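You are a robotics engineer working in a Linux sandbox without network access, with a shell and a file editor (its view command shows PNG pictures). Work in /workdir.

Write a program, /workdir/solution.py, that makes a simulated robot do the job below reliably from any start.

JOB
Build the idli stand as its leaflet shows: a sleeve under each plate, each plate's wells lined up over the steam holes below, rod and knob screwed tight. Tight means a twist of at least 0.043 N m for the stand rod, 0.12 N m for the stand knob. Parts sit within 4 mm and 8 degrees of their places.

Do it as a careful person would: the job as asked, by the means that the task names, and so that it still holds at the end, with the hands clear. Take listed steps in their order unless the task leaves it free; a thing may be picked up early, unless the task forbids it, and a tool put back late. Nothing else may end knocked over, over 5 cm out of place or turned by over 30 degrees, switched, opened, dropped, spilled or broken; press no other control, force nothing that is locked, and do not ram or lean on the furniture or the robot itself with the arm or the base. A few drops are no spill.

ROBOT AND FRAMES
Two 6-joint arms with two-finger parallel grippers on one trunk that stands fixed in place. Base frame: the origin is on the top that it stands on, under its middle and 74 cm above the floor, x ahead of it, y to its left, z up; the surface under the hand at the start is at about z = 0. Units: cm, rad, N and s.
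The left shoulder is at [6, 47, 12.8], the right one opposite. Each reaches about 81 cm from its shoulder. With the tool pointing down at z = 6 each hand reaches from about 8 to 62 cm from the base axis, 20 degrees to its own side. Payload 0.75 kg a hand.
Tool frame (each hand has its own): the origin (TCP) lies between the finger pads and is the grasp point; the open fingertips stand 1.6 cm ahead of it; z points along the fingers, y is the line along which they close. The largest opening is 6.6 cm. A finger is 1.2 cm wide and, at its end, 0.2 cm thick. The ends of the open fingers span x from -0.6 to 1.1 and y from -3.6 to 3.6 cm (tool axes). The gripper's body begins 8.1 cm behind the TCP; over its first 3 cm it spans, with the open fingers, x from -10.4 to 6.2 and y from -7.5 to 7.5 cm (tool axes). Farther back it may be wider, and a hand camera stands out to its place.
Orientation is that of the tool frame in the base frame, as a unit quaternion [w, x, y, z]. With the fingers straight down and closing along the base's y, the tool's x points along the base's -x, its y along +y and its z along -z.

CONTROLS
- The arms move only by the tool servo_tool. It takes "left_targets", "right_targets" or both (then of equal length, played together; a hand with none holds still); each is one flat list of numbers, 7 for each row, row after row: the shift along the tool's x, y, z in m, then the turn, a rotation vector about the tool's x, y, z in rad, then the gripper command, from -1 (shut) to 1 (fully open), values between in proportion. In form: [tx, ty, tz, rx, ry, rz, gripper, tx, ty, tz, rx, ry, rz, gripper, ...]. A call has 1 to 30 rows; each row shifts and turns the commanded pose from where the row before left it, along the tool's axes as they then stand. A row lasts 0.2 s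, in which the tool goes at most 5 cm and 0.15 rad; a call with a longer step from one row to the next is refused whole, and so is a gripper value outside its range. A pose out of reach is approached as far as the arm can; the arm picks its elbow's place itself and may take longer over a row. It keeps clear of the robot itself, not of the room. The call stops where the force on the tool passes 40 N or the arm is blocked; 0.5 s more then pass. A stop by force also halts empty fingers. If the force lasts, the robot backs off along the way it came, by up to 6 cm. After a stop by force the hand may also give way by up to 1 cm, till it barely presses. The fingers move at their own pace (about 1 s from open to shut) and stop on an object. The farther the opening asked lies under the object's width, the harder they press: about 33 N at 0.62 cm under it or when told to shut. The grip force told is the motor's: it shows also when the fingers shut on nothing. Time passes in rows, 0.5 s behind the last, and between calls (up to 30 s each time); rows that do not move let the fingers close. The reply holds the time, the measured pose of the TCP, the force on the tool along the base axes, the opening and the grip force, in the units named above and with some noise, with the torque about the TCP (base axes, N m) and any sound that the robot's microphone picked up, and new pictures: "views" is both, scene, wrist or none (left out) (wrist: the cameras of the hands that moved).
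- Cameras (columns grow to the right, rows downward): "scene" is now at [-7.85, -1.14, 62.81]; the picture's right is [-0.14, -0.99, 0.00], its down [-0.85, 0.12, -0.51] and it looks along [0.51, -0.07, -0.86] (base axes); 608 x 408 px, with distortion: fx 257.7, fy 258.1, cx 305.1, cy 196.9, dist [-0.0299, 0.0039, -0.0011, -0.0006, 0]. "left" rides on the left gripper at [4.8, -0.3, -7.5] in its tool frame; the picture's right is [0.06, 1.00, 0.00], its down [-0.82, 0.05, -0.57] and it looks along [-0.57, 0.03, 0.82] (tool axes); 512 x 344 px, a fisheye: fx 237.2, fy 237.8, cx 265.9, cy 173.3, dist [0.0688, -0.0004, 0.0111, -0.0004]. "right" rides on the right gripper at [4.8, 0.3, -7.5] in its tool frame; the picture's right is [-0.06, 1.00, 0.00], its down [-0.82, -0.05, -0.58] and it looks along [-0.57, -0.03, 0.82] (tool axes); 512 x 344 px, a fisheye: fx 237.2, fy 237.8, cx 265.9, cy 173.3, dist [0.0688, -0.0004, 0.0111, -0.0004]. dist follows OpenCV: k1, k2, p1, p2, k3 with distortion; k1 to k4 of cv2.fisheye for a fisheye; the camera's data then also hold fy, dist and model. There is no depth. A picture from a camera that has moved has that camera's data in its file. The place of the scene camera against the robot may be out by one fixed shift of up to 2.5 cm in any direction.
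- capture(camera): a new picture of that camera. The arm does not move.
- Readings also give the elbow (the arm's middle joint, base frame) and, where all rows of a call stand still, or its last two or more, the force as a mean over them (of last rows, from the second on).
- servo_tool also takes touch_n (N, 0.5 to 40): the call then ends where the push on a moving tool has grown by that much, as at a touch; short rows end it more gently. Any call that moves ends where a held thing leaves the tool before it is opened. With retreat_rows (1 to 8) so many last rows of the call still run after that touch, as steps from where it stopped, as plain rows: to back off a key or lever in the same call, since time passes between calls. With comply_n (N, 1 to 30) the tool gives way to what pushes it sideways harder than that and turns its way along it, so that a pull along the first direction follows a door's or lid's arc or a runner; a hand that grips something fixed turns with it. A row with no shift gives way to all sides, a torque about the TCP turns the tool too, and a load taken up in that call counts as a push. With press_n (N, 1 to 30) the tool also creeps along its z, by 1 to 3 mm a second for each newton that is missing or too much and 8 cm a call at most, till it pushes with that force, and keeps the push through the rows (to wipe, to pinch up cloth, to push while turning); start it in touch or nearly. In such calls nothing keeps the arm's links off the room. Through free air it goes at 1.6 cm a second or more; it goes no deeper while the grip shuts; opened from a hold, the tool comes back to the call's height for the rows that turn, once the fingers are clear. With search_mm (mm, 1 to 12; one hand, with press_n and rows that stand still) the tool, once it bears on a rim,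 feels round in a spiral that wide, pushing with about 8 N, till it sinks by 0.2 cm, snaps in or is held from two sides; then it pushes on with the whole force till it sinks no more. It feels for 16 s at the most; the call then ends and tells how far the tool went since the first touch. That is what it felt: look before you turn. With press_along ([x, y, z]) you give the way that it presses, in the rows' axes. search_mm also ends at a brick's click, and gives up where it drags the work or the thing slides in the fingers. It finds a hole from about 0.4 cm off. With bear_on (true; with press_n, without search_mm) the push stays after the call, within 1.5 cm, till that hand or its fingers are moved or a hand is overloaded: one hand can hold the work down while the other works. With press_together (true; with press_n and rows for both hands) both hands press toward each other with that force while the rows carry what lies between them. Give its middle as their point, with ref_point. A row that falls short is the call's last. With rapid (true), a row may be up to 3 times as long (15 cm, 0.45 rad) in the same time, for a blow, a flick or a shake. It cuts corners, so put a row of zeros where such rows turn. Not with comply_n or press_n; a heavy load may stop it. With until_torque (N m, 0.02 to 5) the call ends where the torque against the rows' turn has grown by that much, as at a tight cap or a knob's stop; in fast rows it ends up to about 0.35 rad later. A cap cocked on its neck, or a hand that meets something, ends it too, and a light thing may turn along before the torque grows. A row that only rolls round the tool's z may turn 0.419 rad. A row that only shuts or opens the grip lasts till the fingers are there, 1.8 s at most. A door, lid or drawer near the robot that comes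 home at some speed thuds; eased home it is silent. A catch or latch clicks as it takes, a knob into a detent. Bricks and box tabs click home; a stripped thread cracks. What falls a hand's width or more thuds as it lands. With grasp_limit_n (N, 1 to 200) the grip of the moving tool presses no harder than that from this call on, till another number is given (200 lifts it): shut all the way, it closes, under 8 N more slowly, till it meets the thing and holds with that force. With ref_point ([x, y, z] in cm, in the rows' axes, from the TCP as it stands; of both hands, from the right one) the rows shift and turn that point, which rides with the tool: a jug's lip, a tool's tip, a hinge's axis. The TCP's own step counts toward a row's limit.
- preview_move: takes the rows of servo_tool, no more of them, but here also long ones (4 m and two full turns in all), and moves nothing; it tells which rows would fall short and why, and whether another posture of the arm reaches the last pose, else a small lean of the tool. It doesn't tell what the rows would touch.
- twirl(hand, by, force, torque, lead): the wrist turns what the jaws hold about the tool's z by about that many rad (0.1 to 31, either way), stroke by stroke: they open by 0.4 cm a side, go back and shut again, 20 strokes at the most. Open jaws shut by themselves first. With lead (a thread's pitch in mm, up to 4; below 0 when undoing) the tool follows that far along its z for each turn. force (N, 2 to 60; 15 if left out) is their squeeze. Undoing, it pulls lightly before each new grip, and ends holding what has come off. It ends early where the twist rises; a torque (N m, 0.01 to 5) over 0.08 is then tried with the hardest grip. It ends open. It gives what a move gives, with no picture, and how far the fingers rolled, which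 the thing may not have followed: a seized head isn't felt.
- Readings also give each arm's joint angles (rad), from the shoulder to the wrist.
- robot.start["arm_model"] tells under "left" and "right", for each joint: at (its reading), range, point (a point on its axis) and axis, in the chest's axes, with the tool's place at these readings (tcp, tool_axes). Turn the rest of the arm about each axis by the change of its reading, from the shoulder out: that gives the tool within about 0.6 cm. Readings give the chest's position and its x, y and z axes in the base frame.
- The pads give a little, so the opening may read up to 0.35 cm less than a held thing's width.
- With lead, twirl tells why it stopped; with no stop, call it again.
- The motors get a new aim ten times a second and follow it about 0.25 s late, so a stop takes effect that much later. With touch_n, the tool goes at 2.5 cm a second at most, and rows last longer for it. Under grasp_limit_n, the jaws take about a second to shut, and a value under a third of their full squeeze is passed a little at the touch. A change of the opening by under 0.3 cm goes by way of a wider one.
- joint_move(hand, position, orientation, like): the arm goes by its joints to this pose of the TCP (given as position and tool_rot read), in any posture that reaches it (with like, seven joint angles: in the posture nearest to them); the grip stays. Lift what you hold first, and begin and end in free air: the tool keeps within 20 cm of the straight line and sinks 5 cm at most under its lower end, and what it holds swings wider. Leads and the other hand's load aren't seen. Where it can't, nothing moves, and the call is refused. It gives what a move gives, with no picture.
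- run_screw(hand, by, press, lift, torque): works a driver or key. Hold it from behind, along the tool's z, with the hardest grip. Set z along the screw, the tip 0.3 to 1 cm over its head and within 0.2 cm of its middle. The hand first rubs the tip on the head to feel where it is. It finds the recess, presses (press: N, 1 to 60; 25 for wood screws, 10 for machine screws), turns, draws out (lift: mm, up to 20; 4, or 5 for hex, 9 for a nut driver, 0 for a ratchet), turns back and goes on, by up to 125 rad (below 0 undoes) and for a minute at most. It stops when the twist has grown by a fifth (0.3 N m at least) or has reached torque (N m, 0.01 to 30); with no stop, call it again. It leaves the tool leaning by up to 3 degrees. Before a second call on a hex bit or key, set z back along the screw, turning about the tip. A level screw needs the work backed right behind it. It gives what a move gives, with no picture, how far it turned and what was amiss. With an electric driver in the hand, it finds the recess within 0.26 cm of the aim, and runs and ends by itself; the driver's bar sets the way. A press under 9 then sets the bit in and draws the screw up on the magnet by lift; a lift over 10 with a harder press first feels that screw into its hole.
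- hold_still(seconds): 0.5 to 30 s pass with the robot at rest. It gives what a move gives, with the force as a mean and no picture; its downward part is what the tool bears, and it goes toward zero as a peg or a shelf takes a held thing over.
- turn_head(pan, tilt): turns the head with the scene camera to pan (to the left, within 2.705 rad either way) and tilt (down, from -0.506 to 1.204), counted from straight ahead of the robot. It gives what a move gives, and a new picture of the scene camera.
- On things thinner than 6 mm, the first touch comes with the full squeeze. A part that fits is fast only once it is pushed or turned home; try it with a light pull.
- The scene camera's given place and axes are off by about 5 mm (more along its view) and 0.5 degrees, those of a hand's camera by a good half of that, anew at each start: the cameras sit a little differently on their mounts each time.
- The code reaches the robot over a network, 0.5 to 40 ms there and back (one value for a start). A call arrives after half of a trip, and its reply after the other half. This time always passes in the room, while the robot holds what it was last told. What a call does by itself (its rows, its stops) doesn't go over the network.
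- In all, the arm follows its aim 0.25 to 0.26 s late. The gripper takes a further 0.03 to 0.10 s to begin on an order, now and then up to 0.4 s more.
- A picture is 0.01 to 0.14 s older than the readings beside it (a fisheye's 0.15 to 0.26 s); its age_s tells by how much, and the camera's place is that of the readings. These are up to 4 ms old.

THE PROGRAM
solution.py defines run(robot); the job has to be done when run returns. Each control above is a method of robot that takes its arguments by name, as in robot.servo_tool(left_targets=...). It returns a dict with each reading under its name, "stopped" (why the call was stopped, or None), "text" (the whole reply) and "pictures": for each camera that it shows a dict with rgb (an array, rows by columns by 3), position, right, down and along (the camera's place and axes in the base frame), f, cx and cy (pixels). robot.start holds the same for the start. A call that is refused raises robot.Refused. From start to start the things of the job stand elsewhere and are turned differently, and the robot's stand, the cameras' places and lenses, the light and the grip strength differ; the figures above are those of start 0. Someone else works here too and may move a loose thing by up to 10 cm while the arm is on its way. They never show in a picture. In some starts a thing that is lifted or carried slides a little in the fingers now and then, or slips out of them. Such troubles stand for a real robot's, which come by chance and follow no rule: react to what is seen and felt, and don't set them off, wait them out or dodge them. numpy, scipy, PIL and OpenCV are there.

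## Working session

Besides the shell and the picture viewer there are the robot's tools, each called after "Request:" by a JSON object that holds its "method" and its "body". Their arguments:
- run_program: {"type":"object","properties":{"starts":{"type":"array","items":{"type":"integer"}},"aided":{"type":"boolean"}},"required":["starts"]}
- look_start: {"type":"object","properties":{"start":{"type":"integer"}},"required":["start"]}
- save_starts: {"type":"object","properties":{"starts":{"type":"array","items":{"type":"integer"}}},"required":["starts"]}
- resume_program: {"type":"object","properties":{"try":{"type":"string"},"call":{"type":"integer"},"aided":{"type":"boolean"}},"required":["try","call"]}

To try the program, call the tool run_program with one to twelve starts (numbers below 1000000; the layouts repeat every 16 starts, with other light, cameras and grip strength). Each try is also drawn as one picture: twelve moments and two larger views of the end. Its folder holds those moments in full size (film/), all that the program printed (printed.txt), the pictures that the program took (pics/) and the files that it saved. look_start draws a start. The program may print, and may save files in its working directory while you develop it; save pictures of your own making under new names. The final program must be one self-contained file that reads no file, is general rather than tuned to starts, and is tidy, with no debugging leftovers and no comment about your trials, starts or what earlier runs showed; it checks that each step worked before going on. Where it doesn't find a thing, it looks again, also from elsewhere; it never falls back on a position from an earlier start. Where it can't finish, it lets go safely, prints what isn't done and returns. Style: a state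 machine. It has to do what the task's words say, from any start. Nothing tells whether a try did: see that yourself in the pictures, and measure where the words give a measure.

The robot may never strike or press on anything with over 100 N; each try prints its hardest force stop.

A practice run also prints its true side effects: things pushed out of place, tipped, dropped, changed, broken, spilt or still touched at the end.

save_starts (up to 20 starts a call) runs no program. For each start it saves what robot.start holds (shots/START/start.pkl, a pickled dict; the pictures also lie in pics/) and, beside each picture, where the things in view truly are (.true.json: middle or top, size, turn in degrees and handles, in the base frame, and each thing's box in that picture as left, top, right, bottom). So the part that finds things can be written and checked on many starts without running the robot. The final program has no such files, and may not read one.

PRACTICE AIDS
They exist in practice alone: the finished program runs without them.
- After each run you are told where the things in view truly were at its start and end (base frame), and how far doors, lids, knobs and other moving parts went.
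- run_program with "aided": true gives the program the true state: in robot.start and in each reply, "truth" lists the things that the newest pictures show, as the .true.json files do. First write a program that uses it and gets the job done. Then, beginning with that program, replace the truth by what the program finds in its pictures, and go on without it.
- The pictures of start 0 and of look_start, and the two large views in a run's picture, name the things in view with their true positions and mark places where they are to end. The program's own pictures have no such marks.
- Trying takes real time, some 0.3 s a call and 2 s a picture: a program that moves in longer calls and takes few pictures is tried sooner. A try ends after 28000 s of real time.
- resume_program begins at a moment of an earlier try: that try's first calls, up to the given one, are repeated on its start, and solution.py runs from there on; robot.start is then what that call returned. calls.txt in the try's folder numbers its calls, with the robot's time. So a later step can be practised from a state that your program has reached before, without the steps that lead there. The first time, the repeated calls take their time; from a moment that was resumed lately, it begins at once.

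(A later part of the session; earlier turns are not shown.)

```bash
cd /workdir; cat src/80_job.py
```

```text
# -------------------------------------------------------------------------- the state machine

PATIENCE = 9                 # troubles with one part before the job is given up


class Job:
    """Each state is a method that does one step, checks it and returns the next state."""

    def __init__(self, robot):
        self.rig, self.bench = Rig(robot), Bench()
        self.hands = [Hand(arm, self.bench) for arm in self.rig.arms]
        self.hand = self.hands[0]       # the hand at work
        self.part = self.grip = None    # what it is to take, and how
        self.seat = self.fall = None    # where its load is to go, and from how high
        self.top = None                 # the top of the rod as that hand has measured it
        self.calibrated = False
        self.over_rod = False           # whether the load would go on the rod if it fell
        self.twist = 0.0                # by how much the plates below the top one are turned off their places
        self.heights = {}               # of rod and knob before they were turned
        self.tight = set()
        self.misses = self.troubles = 0

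    @property
    def helper(self):
        return next(hand for hand in self.hands if hand is not self.hand)

    @property
    def wanted(self):
        """The kind of part that goes on next."""
        return ORDER[len(self.bench.stack)]

    def run(self, state):
        while state:
            try:
                state = state()
            except Trouble as trouble:
                print(f"{state.__name__}: {trouble}")
                self.troubles += 1
                state = self.recover if self.troubles < PATIENCE else self.give_up

    # Getting to know the robot and the table.

    def clear_view(self):
        """Measures the fingers in their cameras and swings both arms up and aside."""
        for arm in self.rig.arms:
            self.rig.calibration.add_fingers(arm.side, find_fingers(self.rig.robot.start["pictures"][arm.side], arm))
            waist = arm.joints[0]
            drawn_in = placed(pointing(0, [0])[0], 0 * Z, (SHOULDER[arm.side] + 25 * level(waist)) * (1, 1, 0) + 29 * Z)
            arm.follow(arm.model.joints_for(np.array([drawn_in, PARKING[arm.side]])), 23)
        return self.map_table

    def map_table(self):
        self.rig.call("turn_head", pan=0.0, tilt=1.0)
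        calibration, view = self.rig.calibration, self.rig.scene_view()
        for fit in find_plates(view, (-5, 70, -75, 65), rough=True):
            calibration.add_plate(fit, 5)
        if len(calibration.marks) < 3:
            raise Trouble("too few plates are in sight")
        calibration.solve()
        view.pose = calibration.scene_pose(view.told)
        self.bench.frame(view)
        self.bench.survey(view)
        return self.calibrate

    def calibrate(self):
        """Each arm looks at the plates on its side in six postures."""
        calibration = self.rig.calibration
        postures = [(-50, 10, 20), (40, 25, 28), (50, 0, 20), (-40, 20, 28), (-30, 25, 21), (60, 5, 25)]
        for hand in self.hands:
            shoulder = SHOULDER[hand.arm.side]
            plates = sorted(calibration.marks, key=lambda mark: apart(mark, shoulder))[:3]
            for index, (aside, tilt, distance) in enumerate(postures):
                point = np.array([*plates[index // 2][:2], PLATE_FLOOR])
                tools, cost = vantages(hand.arm, self.bench.things, point[None], distance, [tilt], 8, least=4)
                cost += 8 * abs(wrap(heading(tools[:, :3, 1]) - heading(point - shoulder) - (90 + aside) * DEG))
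                if np.isfinite(cost).any():
                    hand.go(tools[cost.argmin()], margin=5)
                    view = hand.look()
                    for fit in find_plates(view, around(view.eye, 35), rough=True):
                        calibration.add_plate(fit, 7)
                    misses = calibration.solve()
            hand.park()
        if np.median(misses) > 5:
            raise Trouble("the pictures of the plates do not agree")
        self.bench.loose, self.bench.leaflet, self.calibrated = [], None, True
        return self.survey

    def survey(self):
        for hand in (self.hand, self.helper):
            hand.park()
        if not self.calibrated:
            return self.map_table
        view = self.rig.scene_view()
        self.bench.frame(view)
        self.bench.survey(view)
        return self.choose

    def choose(self):
        """Settles on the next step."""
        stack, load = self.bench.stack, self.hand.arm.load
        if load:
            return self.put_back if self.misses > 4 else self.bring_rod if load.kind == "rod" else self.aim
        if stack and "rod" not in self.tight:
            return self.hold_foot
        if len(stack) == len(ORDER):
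            return self.finish if "knob" in self.tight else self.screw_knob
        return self.search if self.missing() else self.plan

    def missing(self):
        """What is needed next and has not been found."""
        if not self.bench.foot:
            return "foot"
        return None if any(part.kind == self.wanted for part in self.bench.loose) else self.wanted

    def search(self):
        """Goes over the table with the cameras of the hands, outward from where the last part was."""
        near, far, right, left = self.bench.area
        spots = [np.array([x, y, 1.0]) for x in np.linspace(near + 10, far - 10, 4)
                 for y in np.linspace(right + 10, left - 10, 6)]
        last = self.part.place if self.part else 0 * Z
        for spot in sorted(spots, key=lambda spot: apart(spot, last)):
            hand = self.hands[int(spot[1] < 0)]
            if hand is not self.hand:
                self.hand.park()
                self.hand = hand
            for view in itertools.islice(hand.views_of(spot[None], 26, (0, 20, 40), 8), 1):
                self.bench.take_in(view, around(spot, 18))
            if not self.missing():
                return self.choose
        raise Trouble(f"no {self.missing()} is to be found")

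    # Taking a part.

    def seats(self):
        """The poses in which the next part may come to rest, and the height at which it enters."""
        bench = self.bench
        kind, yaws = self.wanted, AZIMUTHS
        if kind == "plate" and bench.plates:
            yaws = heading(bench.plates[-1].pose[:, 0]) - self.twist + WELL_STEP * (np.arange(3) + 0.5)
        entry = BOSS_TOP if kind == "rod" else bench.rod_top[2] - HANDLING[kind].mouth
        return standing(*bench.foot.place[:2], SEATS[len(bench.stack)], yaws), entry

    def plan(self):
        """Chooses the next part, the arm and the grip, such that the part can then be fitted."""
        bench, options = self.bench, []

        def reluctance(part):
            return 0.12 * apart(part.place, bench.foot.place) + 4 * part.failures + 5 * part.upright

        parts = sorted((part for part in bench.loose if part.kind == self.wanted), key=reluctance)
        for rank, part in enumerate(parts):
            for hand in self.hands if rank < 2 or not options else ():
                tools, cost = grip_costs(hand.arm, part, bench.things)
                tools, cost = tools[cost.argsort()[:40]], np.sort(cost)[:40]
                holds = ways_up(part, inverse(tools) @ part.pose)
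                others = [thing for thing in bench.things if thing is not part]
                fitting, _ = fit_costs(hand.arm, part.kind, holds.reshape(-1, 4, 4), *self.seats(), others)
                cost = cost + fitting.min(1).reshape(holds.shape[:2]).min(0) + reluctance(part)
                options += [(price, hand, part, tool) for price, tool in zip(cost, tools) if np.isfinite(price)]
        if not options:
            raise Trouble(f"no {parts[0].kind} can be taken and fitted")
        _, self.hand, self.part, self.grip = min(options, key=lambda option: option[0])
        return self.pick

    def pick(self):
        hand, part = self.hand, self.part
        part.failures += 1
        hold = hand.take_hold(part, self.grip)
        self.bench.loose.remove(part)
        self.bench.rod_in_holder &= part.kind != "rod"
        hand.arm.load, self.grip, self.misses = Thing(part.kind, hold), hand.arm.tool, 0
        hand.arm.slide(raised(hand.arm.tool, 7), 10)
        hand.look()
        return self.choose

    def put_back(self):
        """Sets the load down where it was taken."""
        hand, part = self.hand, self.part
        hand.go(raised(self.grip, 7))
        hand.arm.home_in(raised(self.grip, 4), PAD, 0.15)
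        hand.arm.slide(raised(self.grip, 0.1), 4, free=False)
        self.bench.loose.append(part)
        self.bench.rod_in_holder |= part.kind == "rod"
        hand.let_go(part.kind)
        raise Trouble(f"the {part.kind} did not go on and was put back")

    def choose_seat(self):
        """Settles how the load is to go on; returns the tool's pose as it enters."""
        arm, (seats, entry) = self.hand.arm, self.seats()
        holds = ways_up(self.part, arm.load.pose)
        cost, falls = fit_costs(arm, arm.load.kind, holds, seats, entry, self.bench.things)
        way, spin = cheapest(list(np.ndindex(cost.shape)), cost, f"fit the {arm.load.kind}")
        arm.load.pose, self.seat, self.fall = holds[way], seats[spin], falls[way, spin]
        return raised(self.seat, entry - self.seat[2, 3]) @ inverse(arm.load.pose)

    # The rod.

    def match_tip(self, view):
        """Matches the tip of the rod, relative to the foot in the same picture."""
        foot, rod = self.bench.foot, self.hand.held
        fit = seek(view.without([rod]), foot_outline, foot.pose, upright_within(0.5, 0.3))
        if fit.quality < 0.45:
            raise Trouble("the foot is not where it was")
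        view.pose = shifted(view.pose, foot.place - fit.pose[:3, 3])
        return seek_thin(view, tip_outline, rod.pose, rise=0.9)

    def bring_rod(self):
        """Holds the rod over the foot, where the other hand measures its tip from two sides."""
        hand, arm = self.hand, self.hand.arm
        self.misses += 1
        hand.go(raised(self.choose_seat(), 4))
        hand.look()
        arm.slide(raised(self.seat, 2.2) @ inverse(arm.load.pose))
        boss = self.bench.foot.place + np.array([[0, 0, 2.5], [0, 0, 6], [0, 0, 0]])
        fits = map(self.match_tip, self.helper.views_of(boss, 17, (38, 48, 25), 3))
        arm.load.pose[:3, 3] = carry(inverse(arm.tool), pinpoint(hand.held.place, fits, "the tip of the rod"))
        return self.insert_rod

    def insert_rod(self):
        hand, arm = self.hand, self.hand.arm
        entering = raised(self.seat, BOSS_TOP - self.seat[2, 3]) @ inverse(arm.load.pose)
        arm.home_in(raised(entering, 0.4), arm.load.place, 0.08, (2.2, 0.9, 0))
        arm.slide(raised(entering, -0.9), 3, free=False)
        if hand.held.place[2] > BOSS_TOP - 0.42:
            arm.slide(raised(entering, 2))
            return self.choose
        arm.slide(raised(arm.tool, 0.05), 3, free=False)
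        self.bench.stack.append(Thing("rod", standing(*self.seat[:3, 3])))
        hand.let_go("rod")
        return self.survey

    def hold_foot(self):
        """One hand holds the foot, and draws it a little way if the other cannot stand upright over it."""
        bench, foot, options = self.bench, self.bench.foot, []
        shifts = np.vstack([0 * Z] + [length * level(AZIMUTHS) for length in (1.5, 2.5, 3.3, 4, 6, 9, 12)])
        lengths, others = norm(shifts, axis=1), [thing for thing in bench.things if thing not in (foot, *bench.stack)]
        for hand in self.hands:
            room = Room(hand.arm, others, FULL_OPENING)
            clear = room.gaps(foot.place + np.linspace(0.3 * shifts, shifts, 8)).min(0) > FOOT_RADIUS + 0.4
            farther = norm((foot.place + shifts - SHOULDER[hand.arm.other.side])[:, :2], axis=1)
            cost = (room.cost(hand.upright_over(foot.place + shifts + 27 * Z)) + np.clip(farther - 59, 0, 6)
                    + 0.4 * lengths + 10 * (lengths > 4.2))
            options += [(price, hand, shift) for price, shift in zip(np.where(clear | (lengths == 0), cost, np.inf), shifts)]
        _, self.hand, shift = cheapest(options, [option[0] for option in options], "turn the rod")
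        helper, turning = self.helper, Thing("turning hand", shifted(foot.pose, shift))
        tools, cost = grip_costs(helper.arm, foot, bench.things)
        cost += Room(helper.arm, others + [turning], 2).cost(shifted(tools, shift), 0.3)
        helper.take_hold(foot, cheapest(tools, cost, "hold the foot"))
        if shift.any():
            helper.arm.slide(shifted(helper.arm.tool, shift), 4, free=False)
        bench.move_stand(foot.place + shift)
        foot.pose = standing(*foot.place[:2])
        return self.screw_rod

    def screw_rod(self):
        """Runs the rod in with a light grip, and then turns it with the hardest till the fingers slip."""
        hand = self.hand
        hand.arm.span = HANDLING["rod"].opening
        top = hand.find_rod_top(hand.upright_over(self.bench.rod_top + 4 * Z))
        to_go, place = top[2] - self.heights.setdefault("rod", top[2]) + SCREWED_IN, top - 2.0 * Z
        hand.straddle(place)
        hand.run_in("rod", place, min(to_go, SCREWED_IN), 15)
        hand.tighten("rod", place, 0.06, 0.15)
        hand.arm.run_rows(rolling(0.9, rate=0.1))
        hand.leave_screw("rod")
        self.helper.let_go("foot")
        self.bench.stack[0].pose[2, 3] = SEATS[0] - SCREWED_IN
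        return self.check_rod

    def check_rod(self):
        """A rod that is tight has sunk by the length of its thread."""
        top = self.hand.find_rod_top(self.hand.upright_over(self.bench.rod_top + 4 * Z))
        if self.heights["rod"] - top[2] < SCREWED_IN / 2:
            raise Trouble("the rod has not sunk")
        self.tight.add("rod")
        self.troubles = 0
        return self.survey

    # Sleeves, plates and knob.

    def aim(self):
        self.misses += 1
        self.top = self.hand.find_rod_top(raised(self.choose_seat(), 3.5))
        self.seat = shifted(self.seat, self.top - self.bench.rod_top)
        self.seat[:2, 3] = self.top[:2]
        return self.thread

    def tool_at(self, depth):
        """The tool's pose when the rod's top is so far inside the hole of the load."""
        load = self.hand.arm.load
        return pose(self.top - (HANDLING[load.kind].mouth + depth) * Z, self.seat[:3, :3]) @ inverse(load.pose)

    def entry(self):
        """Where the top of the rod is, seen from the mouth of the load's hole."""
        load = self.hand.held
        return self.top - carry(load.pose, HANDLING[load.kind].mouth * Z)

    def thread(self):
        """Brings the hole of the load over the top of the rod and on to it."""
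        hand, arm = self.hand, self.hand.arm
        way = HANDLING[arm.load.kind]
        hand.go(self.tool_at(-3))
        self.over_rod = True
        for heights in ((1.1, 0), (2.3, 1, 0), (2.3, 1, 0)):
            arm.home_in(self.tool_at(-0.5), carry(arm.load.pose, way.mouth * Z), 0.12, heights)
            hand.look()
            if norm(self.entry()[:2]) < 0.17:
                break
        for push in (0.9, 1.4):
            arm.slide(self.tool_at(push), 3, free=False)
            hand.look()
            if self.entry()[2] > way.entered:
                return self.release if arm.load.kind == "knob" else self.lower
        arm.slide(raised(arm.tool, 3.5))
        self.over_rod = False
        return self.choose

    def lower(self):
        arm = self.hand.arm
        goal = raised(self.seat, self.fall) @ inverse(arm.load.pose)
        start = (arm.tool - goal)[2, 3]
        for height, speed in ((start - 1.5, 3), (1.2, 7), (0, 4), (0, 3)):
            if 0 <= height < (arm.tool - goal)[2, 3] - 0.25:
                arm.slide(raised(goal, height), speed, free=False)
        return self.release

    def release(self):
        kind, stack = self.wanted, self.bench.stack
        stack.append(Thing(kind, standing(*self.top[:2], SEATS[len(stack)], heading(self.seat[:, 0]))))
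        self.over_rod = False
        self.hand.let_go(kind)
        return self.check

    def check(self):
        """Looks whether the part sits in its place."""
        bench, part = self.bench, self.bench.stack[-1]
        self.hand.arm.span = FULL_OPENING
        fit = self.hand.find_seated(part)
        if not fit:
            bench.stack.pop()
            raise Trouble(f"the {part.kind} is not on the stand")
        if part.kind == "plate":
            part.pose = standing(*part.place, heading(fit.pose[:, 0]))
            if len(bench.plates) > 1:
                error = wrap(heading(part.pose[:, 0]) - heading(bench.plates[-2].pose[:, 0]) - WELL_STEP / 2, WELL_STEP)
                if max(abs(error), abs(self.twist + error)) > 4.5 * DEG:
                    return self.turn_plate
                self.twist += error
        self.troubles = 0
        return self.survey

    def turn_plate(self):
        """Takes the top plate by its rim once more and sets it down as it should be turned."""
        bench, hand, plate = self.bench, self.hand, self.bench.stack[-1]
        self.troubles += 1
        if self.troubles >= PATIENCE:
            raise Trouble("a plate does not line up")
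        tools, cost = grip_costs(hand.arm, plate, bench.things)
        hold = hand.take_hold(plate, cheapest(tools, cost, "turn the plate"))
        self.top[:2] = plate.place[:2]
        bench.stack.pop()
        hand.arm.load, self.over_rod = Thing("plate", hold), True
        hand.look()
        seats, _ = self.seats()
        self.seat = seats[abs(wrap(heading(seats[:, :, 0]) - heading(hand.held.pose[:, 0]))).argmin()]
        self.seat[:3, 3] = hand.held.place
        hand.arm.slide(raised(self.seat, 0.6) @ inverse(hand.arm.load.pose), 4, free=False)
        hand.look()
        return self.lower

    def screw_knob(self):
        bench, knob = self.bench, self.bench.stack[-1]
        others = [thing for thing in bench.things if thing not in (knob, bench.stack[0])]
        costs = [Room(hand.arm, others, FULL_OPENING).cost(hand.upright_over(knob.place + np.outer([3, 7], Z))).max()
                 for hand in self.hands]
        hand = self.hand = cheapest(self.hands, costs, "turn the knob")
        hand.arm.span = HANDLING["knob"].opening
        place = hand.find_knob(knob)
        to_go = place[2] - self.heights.setdefault("knob", place[2]) + SCREWED_IN
        place = place + 3.3 * Z
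        hand.straddle(place)
        hand.run_in("knob", place, min(to_go, SCREWED_IN), 8)
        hand.tighten("knob", place, 0.16, 0.08)
        hand.leave_screw("knob")
        hand.find_knob(knob)
        self.tight.add("knob")
        return self.survey

    # The ends.

    def recover(self):
        """Frees the hands after a trouble."""
        arm = self.hand.arm
        with contextlib.suppress(Trouble):
            self.hand.look()
        if self.over_rod and (not arm.load or self.entry()[2] > HANDLING[arm.load.kind].entered):
            return self.release
        self.over_rod = False
        for hand in (self.hand, self.helper):
            hand.back_away()
        return self.survey

    def finish(self):
        print("The idli stand is built.")

    def give_up(self):
        steps = [self.put_back] * bool(self.hand.arm.load)
        for step in steps + [move for hand in self.hands for move in (hand.back_away, hand.park)]:
            with contextlib.suppress(Trouble):
                step()
        left = [f"fit the {kind}" for kind in ORDER[len(self.bench.stack):]]
        left += [f"tighten the {kind}" for kind in ("rod", "knob") if kind not in self.tight]
        print("Not done:", ", ".join(left))


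def run(robot):
    job = Job(robot)
    job.run(job.clear_view)
```

```bash
cd /workdir; cat src/75_skills.py; cat src/70_bench.py
```

```text
# ------------------------------------------------------------------------------------- skills

PARKING = {side: placed(pointing(0, [0])[0], 0 * Z, (31, 0.94 * at[1], 29)) for side, at in SHOULDER.items()}
STUB_POINTS = np.array([[0, 0, -0.3], [0, 0, 0.6], [0, 0, -1.8], [0.7, 0, -0.5], [-0.7, 0, -0.5],
                        [0, 0.7, -0.5], [0, -0.7, -0.5]])
PITCH, STROKE = 0.1, 5.4     # of the threads; the angle through which the wrist turns in one go


class Hand:
    """What one arm and its camera do among the things of the bench."""

    def __init__(self, arm, bench):
        self.arm, self.bench = arm, bench

    def go(self, tool, margin=2.5):
        self.arm.travel(tool, self.bench.things, margin)

    def park(self, margin=2.5):
        if not self.arm.load:
            self.arm.span = FULL_OPENING
        self.go(PARKING[self.arm.side], margin)

    def withdraw(self, distance):
        """Draws the fingers back along their length, as far as the arm can."""
        tools = self.arm.tool @ pose(np.multiply.outer([-1, -0.7, -0.4], distance * Z))
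        for tool in tools[within_range(self.arm.model.joints_for(tools))][:1]:
            self.arm.slide(tool, 10)

    def let_go(self, kind):
        self.arm.load = None
        self.arm.set_opening(HANDLING[kind].release)
        self.withdraw(9 if kind == "rod" else 6)

    @property
    def held(self):
        """The load with its pose on the bench."""
        return Thing(self.arm.load.kind, self.arm.tool @ self.arm.load.pose)

    def look(self):
        """Takes a picture and measures the load in it; returns it with the load left out."""
        arm, load = self.arm, self.arm.load
        view = arm.view()
        if not load:
            return view
        if abs(arm.opening - HANDLING[load.kind].width) > 0.45:
            arm.load = None
            raise Trouble(f"the {load.kind} is not in the fingers")
        if load.kind == "plate":
            self.measure_plate(view)
        else:
            rod = load.kind == "rod"
            shape = mounted((lambda eye: tip_outline(eye, 10)) if rod else OUTLINES[load.kind], load.pose)
            fit = seek(view, shape, arm.tool, [DEG, 3 * DEG, DEG, 0.25, 0.05, 0.03 if rod else 0.25], 0.5)
            if fit.quality > 0.3:
                load.pose = inverse(arm.tool) @ fit.pose @ load.pose
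        return view.without([self.held])

    def measure_plate(self, view):
        """A plate swings and droops about the pinch, which is too thin to tell whether it is there."""
        arm, load = self.arm, self.arm.load
        pinch = carry(inverse(load.pose), PINCH)
        turns = [DEG * (swung * Z + droop * unit(np.cross(Z, pinch)))
                 for swung in np.arange(-21, 22, 1.5) for droop in np.arange(-9, 10, 3)]
        holds = load.pose @ pose(pinch, turn(turns)) @ pose(-pinch)
        hold = holds[scores(view, plate_outline(carry(inverse(self.held.pose), view.eye)), arm.tool @ holds, 3).argmax()]
        fit = seek(view, mounted(plate_outline, hold), arm.tool, [2 * DEG, 3 * DEG, 2 * DEG, 0.3, 0.2, 0.3])
        if fit.quality > 0.5:
            load.pose = inverse(arm.tool) @ fit.pose @ hold
            return
        pixels = view.project(carry(self.held.pose, circle(PLATE_FLOOR * Z, WELL_OFFSET, 24, EITHER)[:, :3]))
        if (sample(view.blue, pixels) * view.shows(pixels)).mean() > 0.15:
            arm.load = None
        raise Trouble("the plate is not where it should be in the fingers")

    def views_of(self, points, distance, tilts, size):
        """Pictures of some points, each from a new side."""
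        tools, cost = vantages(self.arm, self.bench.things, points, distance, tilts, size)
        while np.isfinite(cost).any():
            tool = tools[cost.argmin()]
            self.go(tool)
            yield self.look()
            cost = np.where(norm(tools[:, :3, 1] - tool[:3, 1], axis=1) < 0.7, np.inf, cost)

    def views_near(self, tool, place, size):
        """Pictures of a small thing from several sides, with the tool turned as it will be at work."""
        points = place + size * STUB_POINTS
        for viewpoint in sides(self.arm, *viewpoints(self.arm, self.bench.things, tool, points, 1.5 * size), place):
            self.go(viewpoint)
            yield self.look()

    def find_stub(self, tool, top, shaft=2.5):
        """Measures the top of the rod, below which so much of its shaft is bare."""
        fits = (seek_thin(view, lambda eye: stub_outline(eye, shaft), pose(top)) for view in self.views_near(tool, top, 1))
        return pinpoint(top, fits, "the top of the rod")

    def find_rod_top(self, tool):
        """Measures the top of the rod that stands in the foot, and so the place of the stand."""
        bench = self.bench
        below = bench.stack[-1] if len(bench.stack) > 1 else bench.foot
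        top = self.find_stub(tool, bench.rod_top, np.clip(bench.rod_top[2] - STUB_LENGTH - below.place[2] - 2.9, 0, 2.5))
        bench.move_stand(top)
        return top

    def find_knob(self, knob):
        """Measures the knob that sits on the rod, and so the place of the stand."""
        views = self.views_near(self.upright_over(knob.place + 7 * Z), knob.middle + 0.8 * Z, 1.5)
        fits = (seek(view, knob_outline, knob.pose, upright_within(0.45, 0.3)) for view in views)
        place = pinpoint(knob.place, fits, "the knob")
        self.bench.move_stand(place)
        return place

    def find_seated(self, part):
        """Matches the part that was last put on the stand; looks from up to three sides."""
        if part.kind == "plate":
            views = self.views_of(part.place + np.array([PLATE_FLOOR * Z, *WELLS]), 19, (12, 25, 0), 4)
        else:
            views = self.views_of(part.place + np.outer([2.4, 0.5], Z), 15, (25, 38, 12), 3)
        for view in itertools.islice(views, 3):
            if part.kind == "plate":
                fits = find_plates(view.without(self.bench.stack[:1]), around(part.place, 9), height=part.place[2])
            else:
                fits = [seek(view, OUTLINES[part.kind], part.pose, upright_within(0.3, 0.3))]
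            for fit in fits:
                if fit.quality > 0.33 and norm(fit.pose[:3, 3] - part.place) < (1.2 if part.kind == "plate" else 0.7):
                    return fit
        return None

    def inspect(self, part, near):
        """Finds a part anew in a picture, from near by or from farther off."""
        view, bench = self.look(), self.bench
        others, fit = bench.besides(part, bench.holder), None
        if HANDLING[part.kind].rim:
            slack = upright_within(0.3 if near else 0.7, 0.3, 3 * DEG if part.kind == "plate" else 0.3 * DEG)
            hiding = [thing for thing in others if thing.kind == "rod"]
            fit = seek(view.without(hiding), OUTLINES[part.kind], part.pose, slack)
            fit = fit if fit.quality > 0.45 and fit.shown > 0.3 else None
        elif near:
            face = next(height for kind, _, height, _ in RESTS if kind == part.kind)
            mark, _, fit = rate(view, view.without(others), part.kind, part.pose, face)
            fit = fit if mark > 0.35 else None
        else:
            fits = [fit for kind, fit in find_small_parts(view, around(part.middle, 7), others, bench.holder)
                    if kind == part.kind and apart(carry(fit.pose, 1.5 * Z), part.middle) < 2.5]
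            fit = fits[0] if fits else None
        if not fit:
            raise Trouble(f"the {part.kind} is not where it was")
        part.pose = fit.pose

    def take_hold(self, part, grip):
        """Looks at a part, comes down round it and shuts the fingers on it."""
        arm, way = self.arm, HANDLING[part.kind]
        arm.span = way.opening
        if part.kind == "rod":
            top = carry(part.pose, ROD_LENGTH * Z)
            part.pose = shifted(part.pose, self.find_stub(raised(grip, 9), top) - top)
            self.go(backed_off(same_grip(part, grip)))
            arm.slide(raised(same_grip(part, grip), 2.5), 10)
        else:
            self.go(backed_off(grip))
            self.inspect(part, near=False)
            arm.slide(raised(same_grip(part, grip), 3), 10)
            self.inspect(part, near=True)
        grip = same_grip(part, grip)
        arm.home_in(grip, PAD, 0.25)
        hold = inverse(arm.tool) @ part.pose
        hold[1, 3] = (inverse(grip) @ part.pose)[1, 3]
        self.shut_on(part.kind)
        return hold

    def upright_over(self, place):
        """The tool pose, with the wrist's last joint half way, that points straight down at a place."""
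        return placed(pointing(heading(place - SHOULDER[self.arm.side]), [0])[..., 0, :, :], 0 * Z, place)

    def straddle(self, place):
        """Comes straight down till the open fingers stand round a screw."""
        self.go(self.upright_over(place + 4 * Z))
        self.arm.home_in(self.upright_over(place), 0 * Z, 0.1, (2.3, 1, 0))
        self.arm.rest()

    def wind_back(self, kind, place):
        """Opens the fingers round a screw and turns the wrist back for a new stroke."""
        arm = self.arm
        arm.set_opening(HANDLING[kind].width + 1.2, then=rolling(-STROKE / 2 - arm.joints[5]))
        off = arm.tool[:3, 3] - place
        if not -SCREWED_IN - 0.4 < off[2] < 0.5 or norm(off[:2]) > 0.3:
            arm.home_in(shifted(arm.tool, -off), 0 * Z, 0.15)
            arm.rest()

    def shut_on(self, kind, force=200, then=np.zeros((0, 6))):
        self.arm.set_opening(0, force, then)
        if abs(self.arm.opening - HANDLING[kind].width) > 0.45:
            raise Trouble(f"the fingers did not close on the {kind}")

    def run_in(self, kind, place, depth, force):
        """Turns a screw in by so much, with a grip so light that it slips if the screw seats."""
        advance = PITCH * STROKE / (2 * np.pi)
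        for _ in range(round(depth / advance)):
            self.wind_back(kind, place)
            self.shut_on(kind, force, rolling(STROKE, advance))

    def tighten(self, kind, place, torque, rate):
        """Turns a screw with the hardest grip till it resists with this torque."""
        for _ in range(4):
            self.wind_back(kind, place)
            self.shut_on(kind)
            if self.arm.run_rows(rolling(STROKE - 1, rate=rate), until_torque=torque):
                return
        raise Trouble(f"the {kind} does not get tight")

    def leave_screw(self, kind):
        self.arm.set_opening(HANDLING[kind].release, then=rolling(-self.arm.joints[5]))
        self.withdraw(5)

    def back_away(self):
        """Gets clear of whatever the hand or its load may touch."""
        arm = self.arm
        if arm.load:
            arm.slide(raised(arm.tool, 3))
        elif Room(arm, self.bench.things, arm.opening).clearance(arm.joints) < 1.5:
            arm.set_opening(min(arm.opening + 1.6, FULL_OPENING))
            self.withdraw(6)


# --------------------------------------------------------------------------- what lies where

# The parts in the order in which they go on the foot, and the heights at which they come to rest.
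ORDER = ["rod"] + ["sleeve", "plate"] * 6 + ["knob"]
SEATS = [1.2] + [low + 3.1 * storey for storey in range(6) for low in (BOSS_TOP, 3.4)] + [21.0]
SCREWED_IN = 0.6             # how far rod and knob sink as they are screwed tight


class Bench:
    """What is known of the things on the table."""

    def __init__(self):
        self.area = self.holder = self.leaflet = self.foot = None
        self.fittings = [Thing("mast", np.eye(4))] + [Thing("pedestal", standing(*at[:2])) for at in SHOULDER.values()]
        self.bounds = [Thing("pole", np.eye(4))]
        self.loose, self.stack = [], []
        self.rod_in_holder = True

    @property
    def things(self):
        return self.bounds + self.solids

    @property
    def solids(self):
        known = [self.holder, self.leaflet, self.foot]
        return self.fittings + [thing for thing in known if thing] + self.loose + self.stack

    @property
    def plates(self):
        return [part for part in self.stack if part.kind == "plate"]

    @property
    def rod_top(self):
        return carry(self.stack[0].pose, ROD_LENGTH * Z)

    def besides(self, *left_out):
        return [thing for thing in self.solids if thing not in left_out]

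    def move_stand(self, place):
        for thing in [self.foot] + self.stack:
            thing.pose[:2, 3] = place[:2]

    def frame(self, view):
        """Finds the table and the walls round it."""
        self.area = find_table(view)
        if not self.area:
            raise Trouble("the table is not in sight")
        _, back, right, left = self.area
        self.bounds[1:] = [Thing("wall", standing(back, 0)), Thing("wall", standing(0, right, 0, -np.pi / 2)),
                           Thing("wall", standing(0, max(left, 62), 0, np.pi / 2))]

    def survey(self, view):
        """Brings all up to date from a picture of the whole table."""
        if len(self.plates) < 2:
            self.holder = find_holder(view, self.area) or self.holder
        if self.holder and not self.leaflet:
            x, y, _ = self.holder.place
            self.leaflet = find_leaflet(view, (x - 6, x + 18, y - 16, y + 16))
        self.take_in(view, self.area)

    def take_in(self, view, area):
        """Brings the stand and the loose parts up to date from a picture of an area."""
        area = np.clip(area, np.repeat(self.area[::2], 2), np.repeat(self.area[1::2], 2))
        self.follow_stack(view)
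        fixed = self.besides(*self.fittings, *self.loose, *([] if self.plates else [self.foot, *self.stack]))
        found = [Thing("plate", fit.pose) for fit in find_plates(view.without(fixed), area)]
        if self.rod_in_holder and self.holder:
            found.append(Thing("rod", self.holder.pose @ pose(SOCKET + BOARD[2] * Z)))
        if not self.plates:
            self.follow_foot(view.without(self.fittings + fixed + found), area)
        others = self.besides(self.holder, *self.loose) + found
        found += [Thing(kind, fit.pose) for kind, fit in find_small_parts(view, area, others, self.holder)]
        clear = view.without(others)
        for old in self.loose:
            twins = [new for new in found if apart(new.middle, old.middle) < new.radius + old.radius - 0.3]
            for twin in twins:
                twin.failures = old.failures * (twin.kind == old.kind)
            pixels = view.project(carry(old.pose, circle(old.body[0, :3], 0.6 * old.radius, 8, EITHER)[:, :3]) + Z)
            bare = clear.shows(pixels).all() and sample(view.grey, pixels).mean() < 0.2
            if not twins and not bare and not (old.kind == "rod" and self.rod_in_holder):
                found.append(old)
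        self.loose = found

    def follow_foot(self, view, area):
        fit = find_foot(view, area)
        if fit and not self.foot:
            self.foot = Thing("foot", standing(*fit.pose[:2, 3]))
        elif fit and apart(fit.pose[:3, 3], self.foot.place) > 0.6:
            self.move_stand(fit.pose[:3, 3])

    def follow_stack(self, view):
        if self.plates:
            top = self.plates[-1]
            fits = find_plates(view, around(top.place, 20), height=top.place[2])
            fit = min((fit for fit in fits if abs(fit.pose[2, 3] - top.place[2]) < 0.8),
                      key=lambda fit: apart(fit.pose[:3, 3], top.place), default=None)
            if fit and apart(fit.pose[:3, 3], top.place) > 0.8:
                self.move_stand(fit.pose[:3, 3])
                top.pose = standing(*top.place, heading(fit.pose[:, 0]))
```

```bash
cd /workdir; cat src/60_arm.py; cat src/65_plans.py
```

```text
# --------------------------------------------------------------------------------------- arms

class Rig:
    """The robot with its latest readings."""

    def __init__(self, robot):
        self.robot, self.reading = robot, robot.start
        self.calibration = Calibration()
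        self.arms = [Arm(self, side) for side in SHOULDER]

    def call(self, control, **arguments):
        try:
            reply = getattr(self.robot, control)(**arguments)
        except self.robot.Refused as refusal:
            raise Trouble(f"{control} was refused: {refusal}") from refusal
        if "left_position" in reply:
            self.reading = reply
        return reply

    def scene_view(self):
        view = View(self.call("capture", camera="scene")["pictures"]["scene"])
        view.pose = self.calibration.scene_pose(view.told)
        return view


class Arm:
    """Moves one arm.  A path is a list of joint readings that the arm is to pass."""

    PLAY, PLAY_PER_TORQUE = np.array([3, 2, 2, 3, 4, 3]) * 1e-3, 2.2e-3

    def __init__(self, rig, side):
        self.rig, self.side = rig, side
        self.aim = self.told            # the commanded pose, seen from the shoulder
        self.bias = np.zeros(6)         # lead of the command over a joint that friction does not hold
        self.span = FULL_OPENING        # the commanded opening
        self.load = None                # what the fingers hold, posed in the tool's frame

    def read(self, name):
        return self.rig.reading[f"{self.side}_{name}"]

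    @property
    def other(self):
        return next(arm for arm in self.rig.arms if arm is not self)

    @property
    def told(self):
        return pose(self.read("position") - SHOULDER[self.side],
                    Rotation.from_quat(np.roll(self.read("tool_rot"), -1)).as_matrix())

    @property
    def joints(self):
        return solve_chain(self.told)

    @property
    def model(self):
        return self.rig.calibration.models[self.side]

    @property
    def tool(self):
        return self.model.tool(self.joints)

    @property
    def opening(self):
        return self.read("grip_width")

    def run_rows(self, steps, **options):
        """Runs nudges of the commanded pose, one to a row; tells whether the torque stopped them."""
        grip = np.full((len(steps), 1), 2 * self.span / FULL_OPENING - 1)
        rows = np.hstack([steps[:, 3:] / 100, steps[:, :3], grip])
        for first in range(0, len(rows), 30):
            targets = {f"{self.side}_targets": rows[first:first + 30].ravel().tolist()}
            reply = self.rig.call("servo_tool", **targets, **options)
            stop = reply["stopped"] or next((key for key in reply if "out of reach" in key), None)
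            if stop:
                self.aim, self.bias = self.told, np.zeros(6)
                if "until_torque" in options and "torque" in stop:
                    return True
                raise Trouble(f"the {self.side} arm stopped: {stop}")
            for step in steps[first:first + 30]:
                self.aim = self.aim @ nudge(step)
        return False

    def view(self):
        """Lets the arm come to rest and takes a picture with its camera."""
        self.run_rows(np.zeros((1, 6)), views="wrist")
        view = View(self.rig.reading["pictures"][self.side])
        view.arm, view.joints = self.side, self.joints
        view.pose = self.model.camera(view.joints)
        for hull in finger_hulls(self.opening):
            view.cover(carry(inverse(self.model.mount), hull))
        return view

    def set_opening(self, span, force=200, then=np.zeros((0, 6))):
        self.span = span
        self.run_rows(np.vstack([np.zeros(6), then]), grasp_limit_n=force)

    def rest(self):
        """Takes the lead off the command, so that no other joint creeps while the wrist rolls."""
        self.run_rows(np.array(split(nudge_of(inverse(self.aim) @ chain(self.joints + self.bias)[2]))))

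    def follow(self, path, speed, free=True):
        """Runs along a path at so many cm a second and eases into its end.  Friction makes each
        joint trail its command, so the command leads by as much; moves in free air teach the rest."""
        path = np.vstack([self.joints, path])
        fine = np.vstack([np.linspace(a, b, 12, endpoint=False) for a, b in zip(path, path[1:])] + [path[-1]])
        tools = chain(fine)[2]
        steps = nudge_of(inverse(tools[:-1]) @ tools[1:])
        cost = np.max([norm(steps[:, 3:], axis=1) / (0.2 * speed), abs(np.diff(fine, axis=0)).max(1) / 0.2,
                       norm(steps[:, :3], axis=1) / min(0.13, 0.012 * speed)], 0)
        spent = np.r_[0, np.cumsum(cost + 1e-9)]
        pace = np.ones(int(spent[-1] + 2.1))
        pace[-2:] = 0.65, 0.25
        marks = np.r_[0, np.cumsum(pace) / pace.sum() * spent[-1]]
        rows = np.stack([np.interp(marks, spent, column) for column in fine.T], 1)
        lead = np.sign(np.diff(rows, axis=0)) * (self.PLAY + self.PLAY_PER_TORQUE * abs(weight_on(rows[1:])))
        moving, commanded = np.ptp(rows, axis=0) > 0.0005, solve_chain(self.aim)
        aims = chain(np.where(moving | np.isnan(commanded), rows[1:] + self.bias + lead, commanded))[2]
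        steps = nudge_of(inverse(np.concatenate([[self.aim], aims[:-1]])) @ aims)
        self.run_rows(np.vstack([split(step) for step in steps]))
        if free:
            self.bias = self.bias + 0.6 * np.clip(path[-1] - self.joints, -0.02, 0.02) * moving

    def slide(self, goal, speed=8.0, free=True):
        """Goes along a straight line to a true pose."""
        start = self.tool
        way = turn_of(goal[:3, :3] @ start[:3, :3].T)
        count = int(max(norm(goal[:3, 3] - start[:3, 3]) / 1.5, norm(way) / 0.1)) + 1
        share = np.linspace(0, 1, count + 1)[1:, None]
        path = self.model.joints_for(pose(start[:3, 3] + share * (goal[:3, 3] - start[:3, 3]),
                                          turn(share * way) @ start[:3, :3]))
        if np.isnan(path).any():
            raise Trouble("a pose is out of reach")
        self.follow(path, speed, free)

    def home_in(self, goal, point, tolerance, heights=(1.1, 0)):
        """Comes down over a pose in short steps, and again while a point of the tool ends beside its place."""
        for _ in range(4):
            for height in heights:
                self.slide(raised(goal, height), 6)
            if apart(carry(self.tool, point), carry(goal, point)) < tolerance:
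                return
            heights, tolerance = (2.3, 1.0, 0), 1.25 * tolerance

    def travel(self, goal, things, margin=2.5):
        """Goes round the things to a true pose."""
        joints = self.model.joints_for(goal)
        if np.isnan(joints).any():
            raise Trouble("a pose is out of reach")
        if sweep(self.joints, joints) > 1:
            room = Room(self, things, max(self.span, self.opening), self.load)
            for posture in room.route(joints, margin):
                self.follow([posture], 23)


def rolling(angle, advance=0.0, rate=0.41):
    """Nudges that turn the tool about its z, by so many rad a row."""
    count = int(abs(angle) / rate) + 1
    return np.tile(np.r_[0, 0, angle, 0, 0, advance] / count, (count, 1))


def split(step):
    """A nudge as so many equal ones as the robot's limits for a row call for."""
    parts = int(max(norm(step[:3]) / 0.145, norm(step[3:]) / 4.8)) + 1
    return [np.r_[step[:3], turn(-step[:3] * part / parts) @ step[3:]] / parts for part in range(parts)]


# -------------------------------------------------------------------------------------- plans

AZIMUTHS = np.arange(24) * 15 * DEG
PAD, PINCH, TIP = np.array([[0.3, 0, 0.3], [-0.1, 0, 1.65], [1.0, 0, 1.6]])   # points of the fingers
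SIGHT = unit(np.array([0, -0.25, 1]))                                        # a ray that clears them


@dataclass
class Handling:
    """How a kind of part is taken and fitted."""
    opening: float           # of the fingers as they come
    width: float             # what they read as they hold it
    release: float           # their opening as they let go
    height: float            # of the grip on the part
    tilts: tuple             # of the tool in degrees, the best first
    rim: float = 0.0         # radius of the wall by which it is pinched, if it is
    mouth: float = 0.0       # height of the lower end of its hole
    entered: float = 0.5     # how far the rod must be in that hole to be sure of it
    falls: tuple = (0.0,)    # how far above its seat it may be let go


HANDLING = {
    "rod": Handling(4.0, 0.7, 3.5, 15.0, (18, 12, 24)),
    "sleeve": Handling(4.2, 1.95, 3.6, 1.9, (35, 45, 25), falls=(0.8, 1.6, 2.4, 3.2, 4, 4.8, 5.6, 6.4, 7.2, 8)),
    "knob": Handling(5.0, 2.7, 4.6, 2.45, (30, 20, 40), entered=0.35),
    "plate": Handling(2.0, 0.0, 1.6, 1.55, (30, 20, 40), PLATE_RADIUS - PLATE_WALL / 2, 1.2),
    "foot": Handling(2.0, 0.0, 1.6, 0.45, (35, 25, 45), FOOT_RADIUS - FOOT_WALL / 2),
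}
LYING_TILTS = (-25, -15, -35, 0, 35, 45)
END_OVER_END = pose(SLEEVE_HEIGHT * Z, about(0, np.pi))


def pointing(azimuths, tilts):
    """Tool poses, by azimuth and tilt, whose fingers lean from straight down toward the azimuth."""
    return pose(axes=about(2, np.asarray(azimuths)[..., None]) @ about(1, -np.array(tilts) * DEG) @ DOWN)


def placed(tools, point, place):
    """The tool poses shifted so that a point of the tool lies at a place."""
    return shifted(tools, place - carry(tools, point))


def backed_off(tools):
    """From where the camera looks at what the fingers are to take."""
    return raised(tools @ pose(-6 * Z), 2)


def grips(part):
    """The tool poses in which a part can be held, and a cost for each.  The rim of a plate has
    twelve flats, and pinched in the middle of one it does not swing."""
    way = HANDLING[part.kind]
    if part.upright:
        azimuths = AZIMUTHS[1::2] + heading(part.pose[:, 0]) if part.kind == "plate" else AZIMUTHS
        tools, place = pointing(azimuths, way.tilts), carry(part.pose, way.height * Z)
    else:
        tools = pointing(heading(part.pose[:, 2]) + np.array([0, np.pi]), LYING_TILTS)
        place = carry(part.pose, (SLEEVE_HEIGHT / 2 if part.kind == "sleeve" else way.height) * Z)
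    if way.rim:
        tools = np.array([placed(tools, PINCH + side * way.rim * Y, place) for side in (-1, 1)])
        tools = raised(tools, place[2] - carry(tools, TIP)[..., 2])
    else:
        tools = placed(tools, PAD, place)
        lowest = np.minimum(carry(tools, TIP), carry(tools, PINCH))[..., 2] - part.bottom
        tools = shifted(tools, tools[..., :3, 2] * (np.maximum(0.25 - lowest, 0) / tools[..., 2, 2])[..., None])
    liking = np.broadcast_to(0.6 * np.arange(tools.shape[-3]), tools.shape[:-2])
    return tools.reshape(-1, 4, 4), liking.ravel()


def same_grip(part, grip):
    """The grip on a part, as it lies now, that is most like an earlier one."""
    tools, _ = grips(part)
    return tools[norm(nudge_of(inverse(grip) @ tools) * [30, 30, 30, 1, 1, 1], axis=1).argmin()]


def grip_costs(arm, part, things):
    """The grips on a part that an arm can look at, take and lift it from, and their costs."""
    tools, cost = grips(part)
    room = Room(arm, [thing for thing in things if thing is not part], HANDLING[part.kind].opening)
    stages = np.array([tools, raised(tools, 3), raised(tools, 7), backed_off(tools)])
    cost = cost + room.cost(stages, 0.3).max(0) + room.detour(tools)
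    cost += 3 * ~room.sees(stages[-1], part.middle[None], 3)
    return tools[np.isfinite(cost)], cost[np.isfinite(cost)]


def ways_up(part, holds):
    """The holds, and for a sleeve that was found lying also the same holds with its ends swapped."""
    return np.array([holds, holds @ END_OVER_END] if part.kind == "sleeve" and not part.upright else [holds])


def fit_costs(arm, kind, holds, seats, entry, things):
    """For each hold on a part and each of its possible seats: the cost of bringing it there from
    the height at which it enters, and how far above the seat it has to be let go."""
    way = HANDLING[kind]
    above = entry - seats[0, 2, 3]
    heights = np.unique([*np.minimum(way.falls, max(above, way.falls[0])), above / 2, above, above + 3.5])[::-1]
    heights = heights[heights >= way.falls[0]]
    tools = raised(seats[:, None] @ inverse(holds)[:, None, None], heights)
    costs = Room(arm, things, way.release).cost(tools, 0.3)
    passed = np.isfinite(costs).cumprod(-1).astype(bool)
    fall = np.where(passed, heights, np.inf).min(-1)
    cost = np.where(passed, costs, 0).sum(-1) / np.maximum(passed.sum(-1), 1) + 0.6 * np.minimum(fall, 99)
    return np.where(fall <= min(way.falls[-1], max(above, way.falls[0])), cost, np.inf), fall


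def vantages(arm, things, points, distance, tilts, size, least=1.5):
    """Tool poses from which an arm's camera looks at the first of these points, and their costs."""
    room, turned = Room(arm, things, arm.span, arm.load), pointing(AZIMUTHS, tilts)
    tools = np.array([placed(turned, carry(arm.model.mount, (distance + 3 * step) * SIGHT), points[0])
                      for step in range(3)])
    cost = room.cost(tools, least) + room.detour(tools) + 0.5 * np.arange(len(tilts)) + np.arange(3)[:, None, None]
    return tools.reshape(-1, 4, 4), np.where(room.sees(tools, points, size), cost, np.inf).ravel()


def viewpoints(arm, things, tool, points, size):
    """Poses near a tool pose, and turned much like it, from which the camera sees the points, and their costs."""
    room, steps = Room(arm, things, arm.opening if arm.load else arm.span, arm.load), np.arange(-14, 15, 2)
    moves = np.array(list(itertools.product(steps, steps, (-2, 1, 4), (0, -20, 20, -40, 40))))
    tools = pose(tool[:3, 3] + moves[:, :3], about(2, moves[:, 3] * DEG) @ tool[:3, :3])
    shown = room.sees(tools, points, size)
    tools, moves = tools[shown], moves[shown]
    rays = carry(tools, arm.model.mount[:3, 3]) - points[0]
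    return tools, (room.cost(tools, 1.3) + 0.2 * norm(moves[:, :3], axis=1) + 0.06 * abs(moves[:, 3])
                   + 0.3 * norm(rays, axis=1) + 8 * np.maximum(unit(rays)[:, 2] - 0.65, 0))


def cheapest(choices, cost, what):
    if not np.isfinite(cost).any():
        raise Trouble(f"there is no way to {what}")
    return choices[np.argmin(cost)]


def sides(arm, tools, cost, point):
    """Up to four tool poses that look at a point from different sides, the best two first."""
    rays = unit(carry(tools, arm.model.mount[:3, 3]) - point)
    narrow = 5 / np.sqrt(np.maximum(1 - (rays @ rays.T) ** 2, 1e-9))
    total = cost[:, None] + cost + narrow
    if not (total < 100).any():
        raise Trouble("there is no way to look from two sides")
    order = sorted(np.unravel_index(total.argmin(), total.shape),
                   key=lambda index: sweep(arm.joints, arm.model.joints_for(tools[index])))
    for _ in range(2):
        price = cost + narrow[order].max(0)
        order += [price.argmin()] if price.min() < 100 else []
    return tools[order]


def intersect(guess, *fits):
    """The point that agrees best with a guess and with two matches, and by how much it misses
    their rays.  A match is surest to the side and vague along its ray."""
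    points = [fit.pose[:3, 3] for fit in fits]
    rays = [unit(point - fit.view.eye) for point, fit in zip(points, fits)]
    weights = [np.diag([1.0, 1.0, 4.0])]
    for ray in rays:
        aside = unit(np.cross(ray, Z))
        axes = np.array([aside / 0.04, np.cross(aside, ray) / 0.08, ray / 0.6])
        weights.append(axes.T @ axes)
    best = np.linalg.solve(sum(weights), sum(weight @ point for weight, point in zip(weights, [guess, *points])))
    miss = max(norm(np.cross(best - point, ray)) for point, ray in zip(points, rays))
    return best, miss if norm(np.cross(*rays)) > 0.25 else np.inf


def pinpoint(guess, fits, what):
    """The place of a shape from matches in pictures, which are taken till two of them agree."""
    good = []
    for count, fit in enumerate(itertools.islice(fits, 4)):
        if fit.quality > 0.45 and fit.shown > 0.5:
            place, miss = min((intersect(guess, earlier, fit) for earlier in good),
                              key=lambda crossing: crossing[1], default=(guess, np.inf))
            if miss < 0.03 + 0.05 * count:
                return place
            good.append(fit)
        elif count and not good:
            break
    raise Trouble(f"{what} is not where it was")
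```

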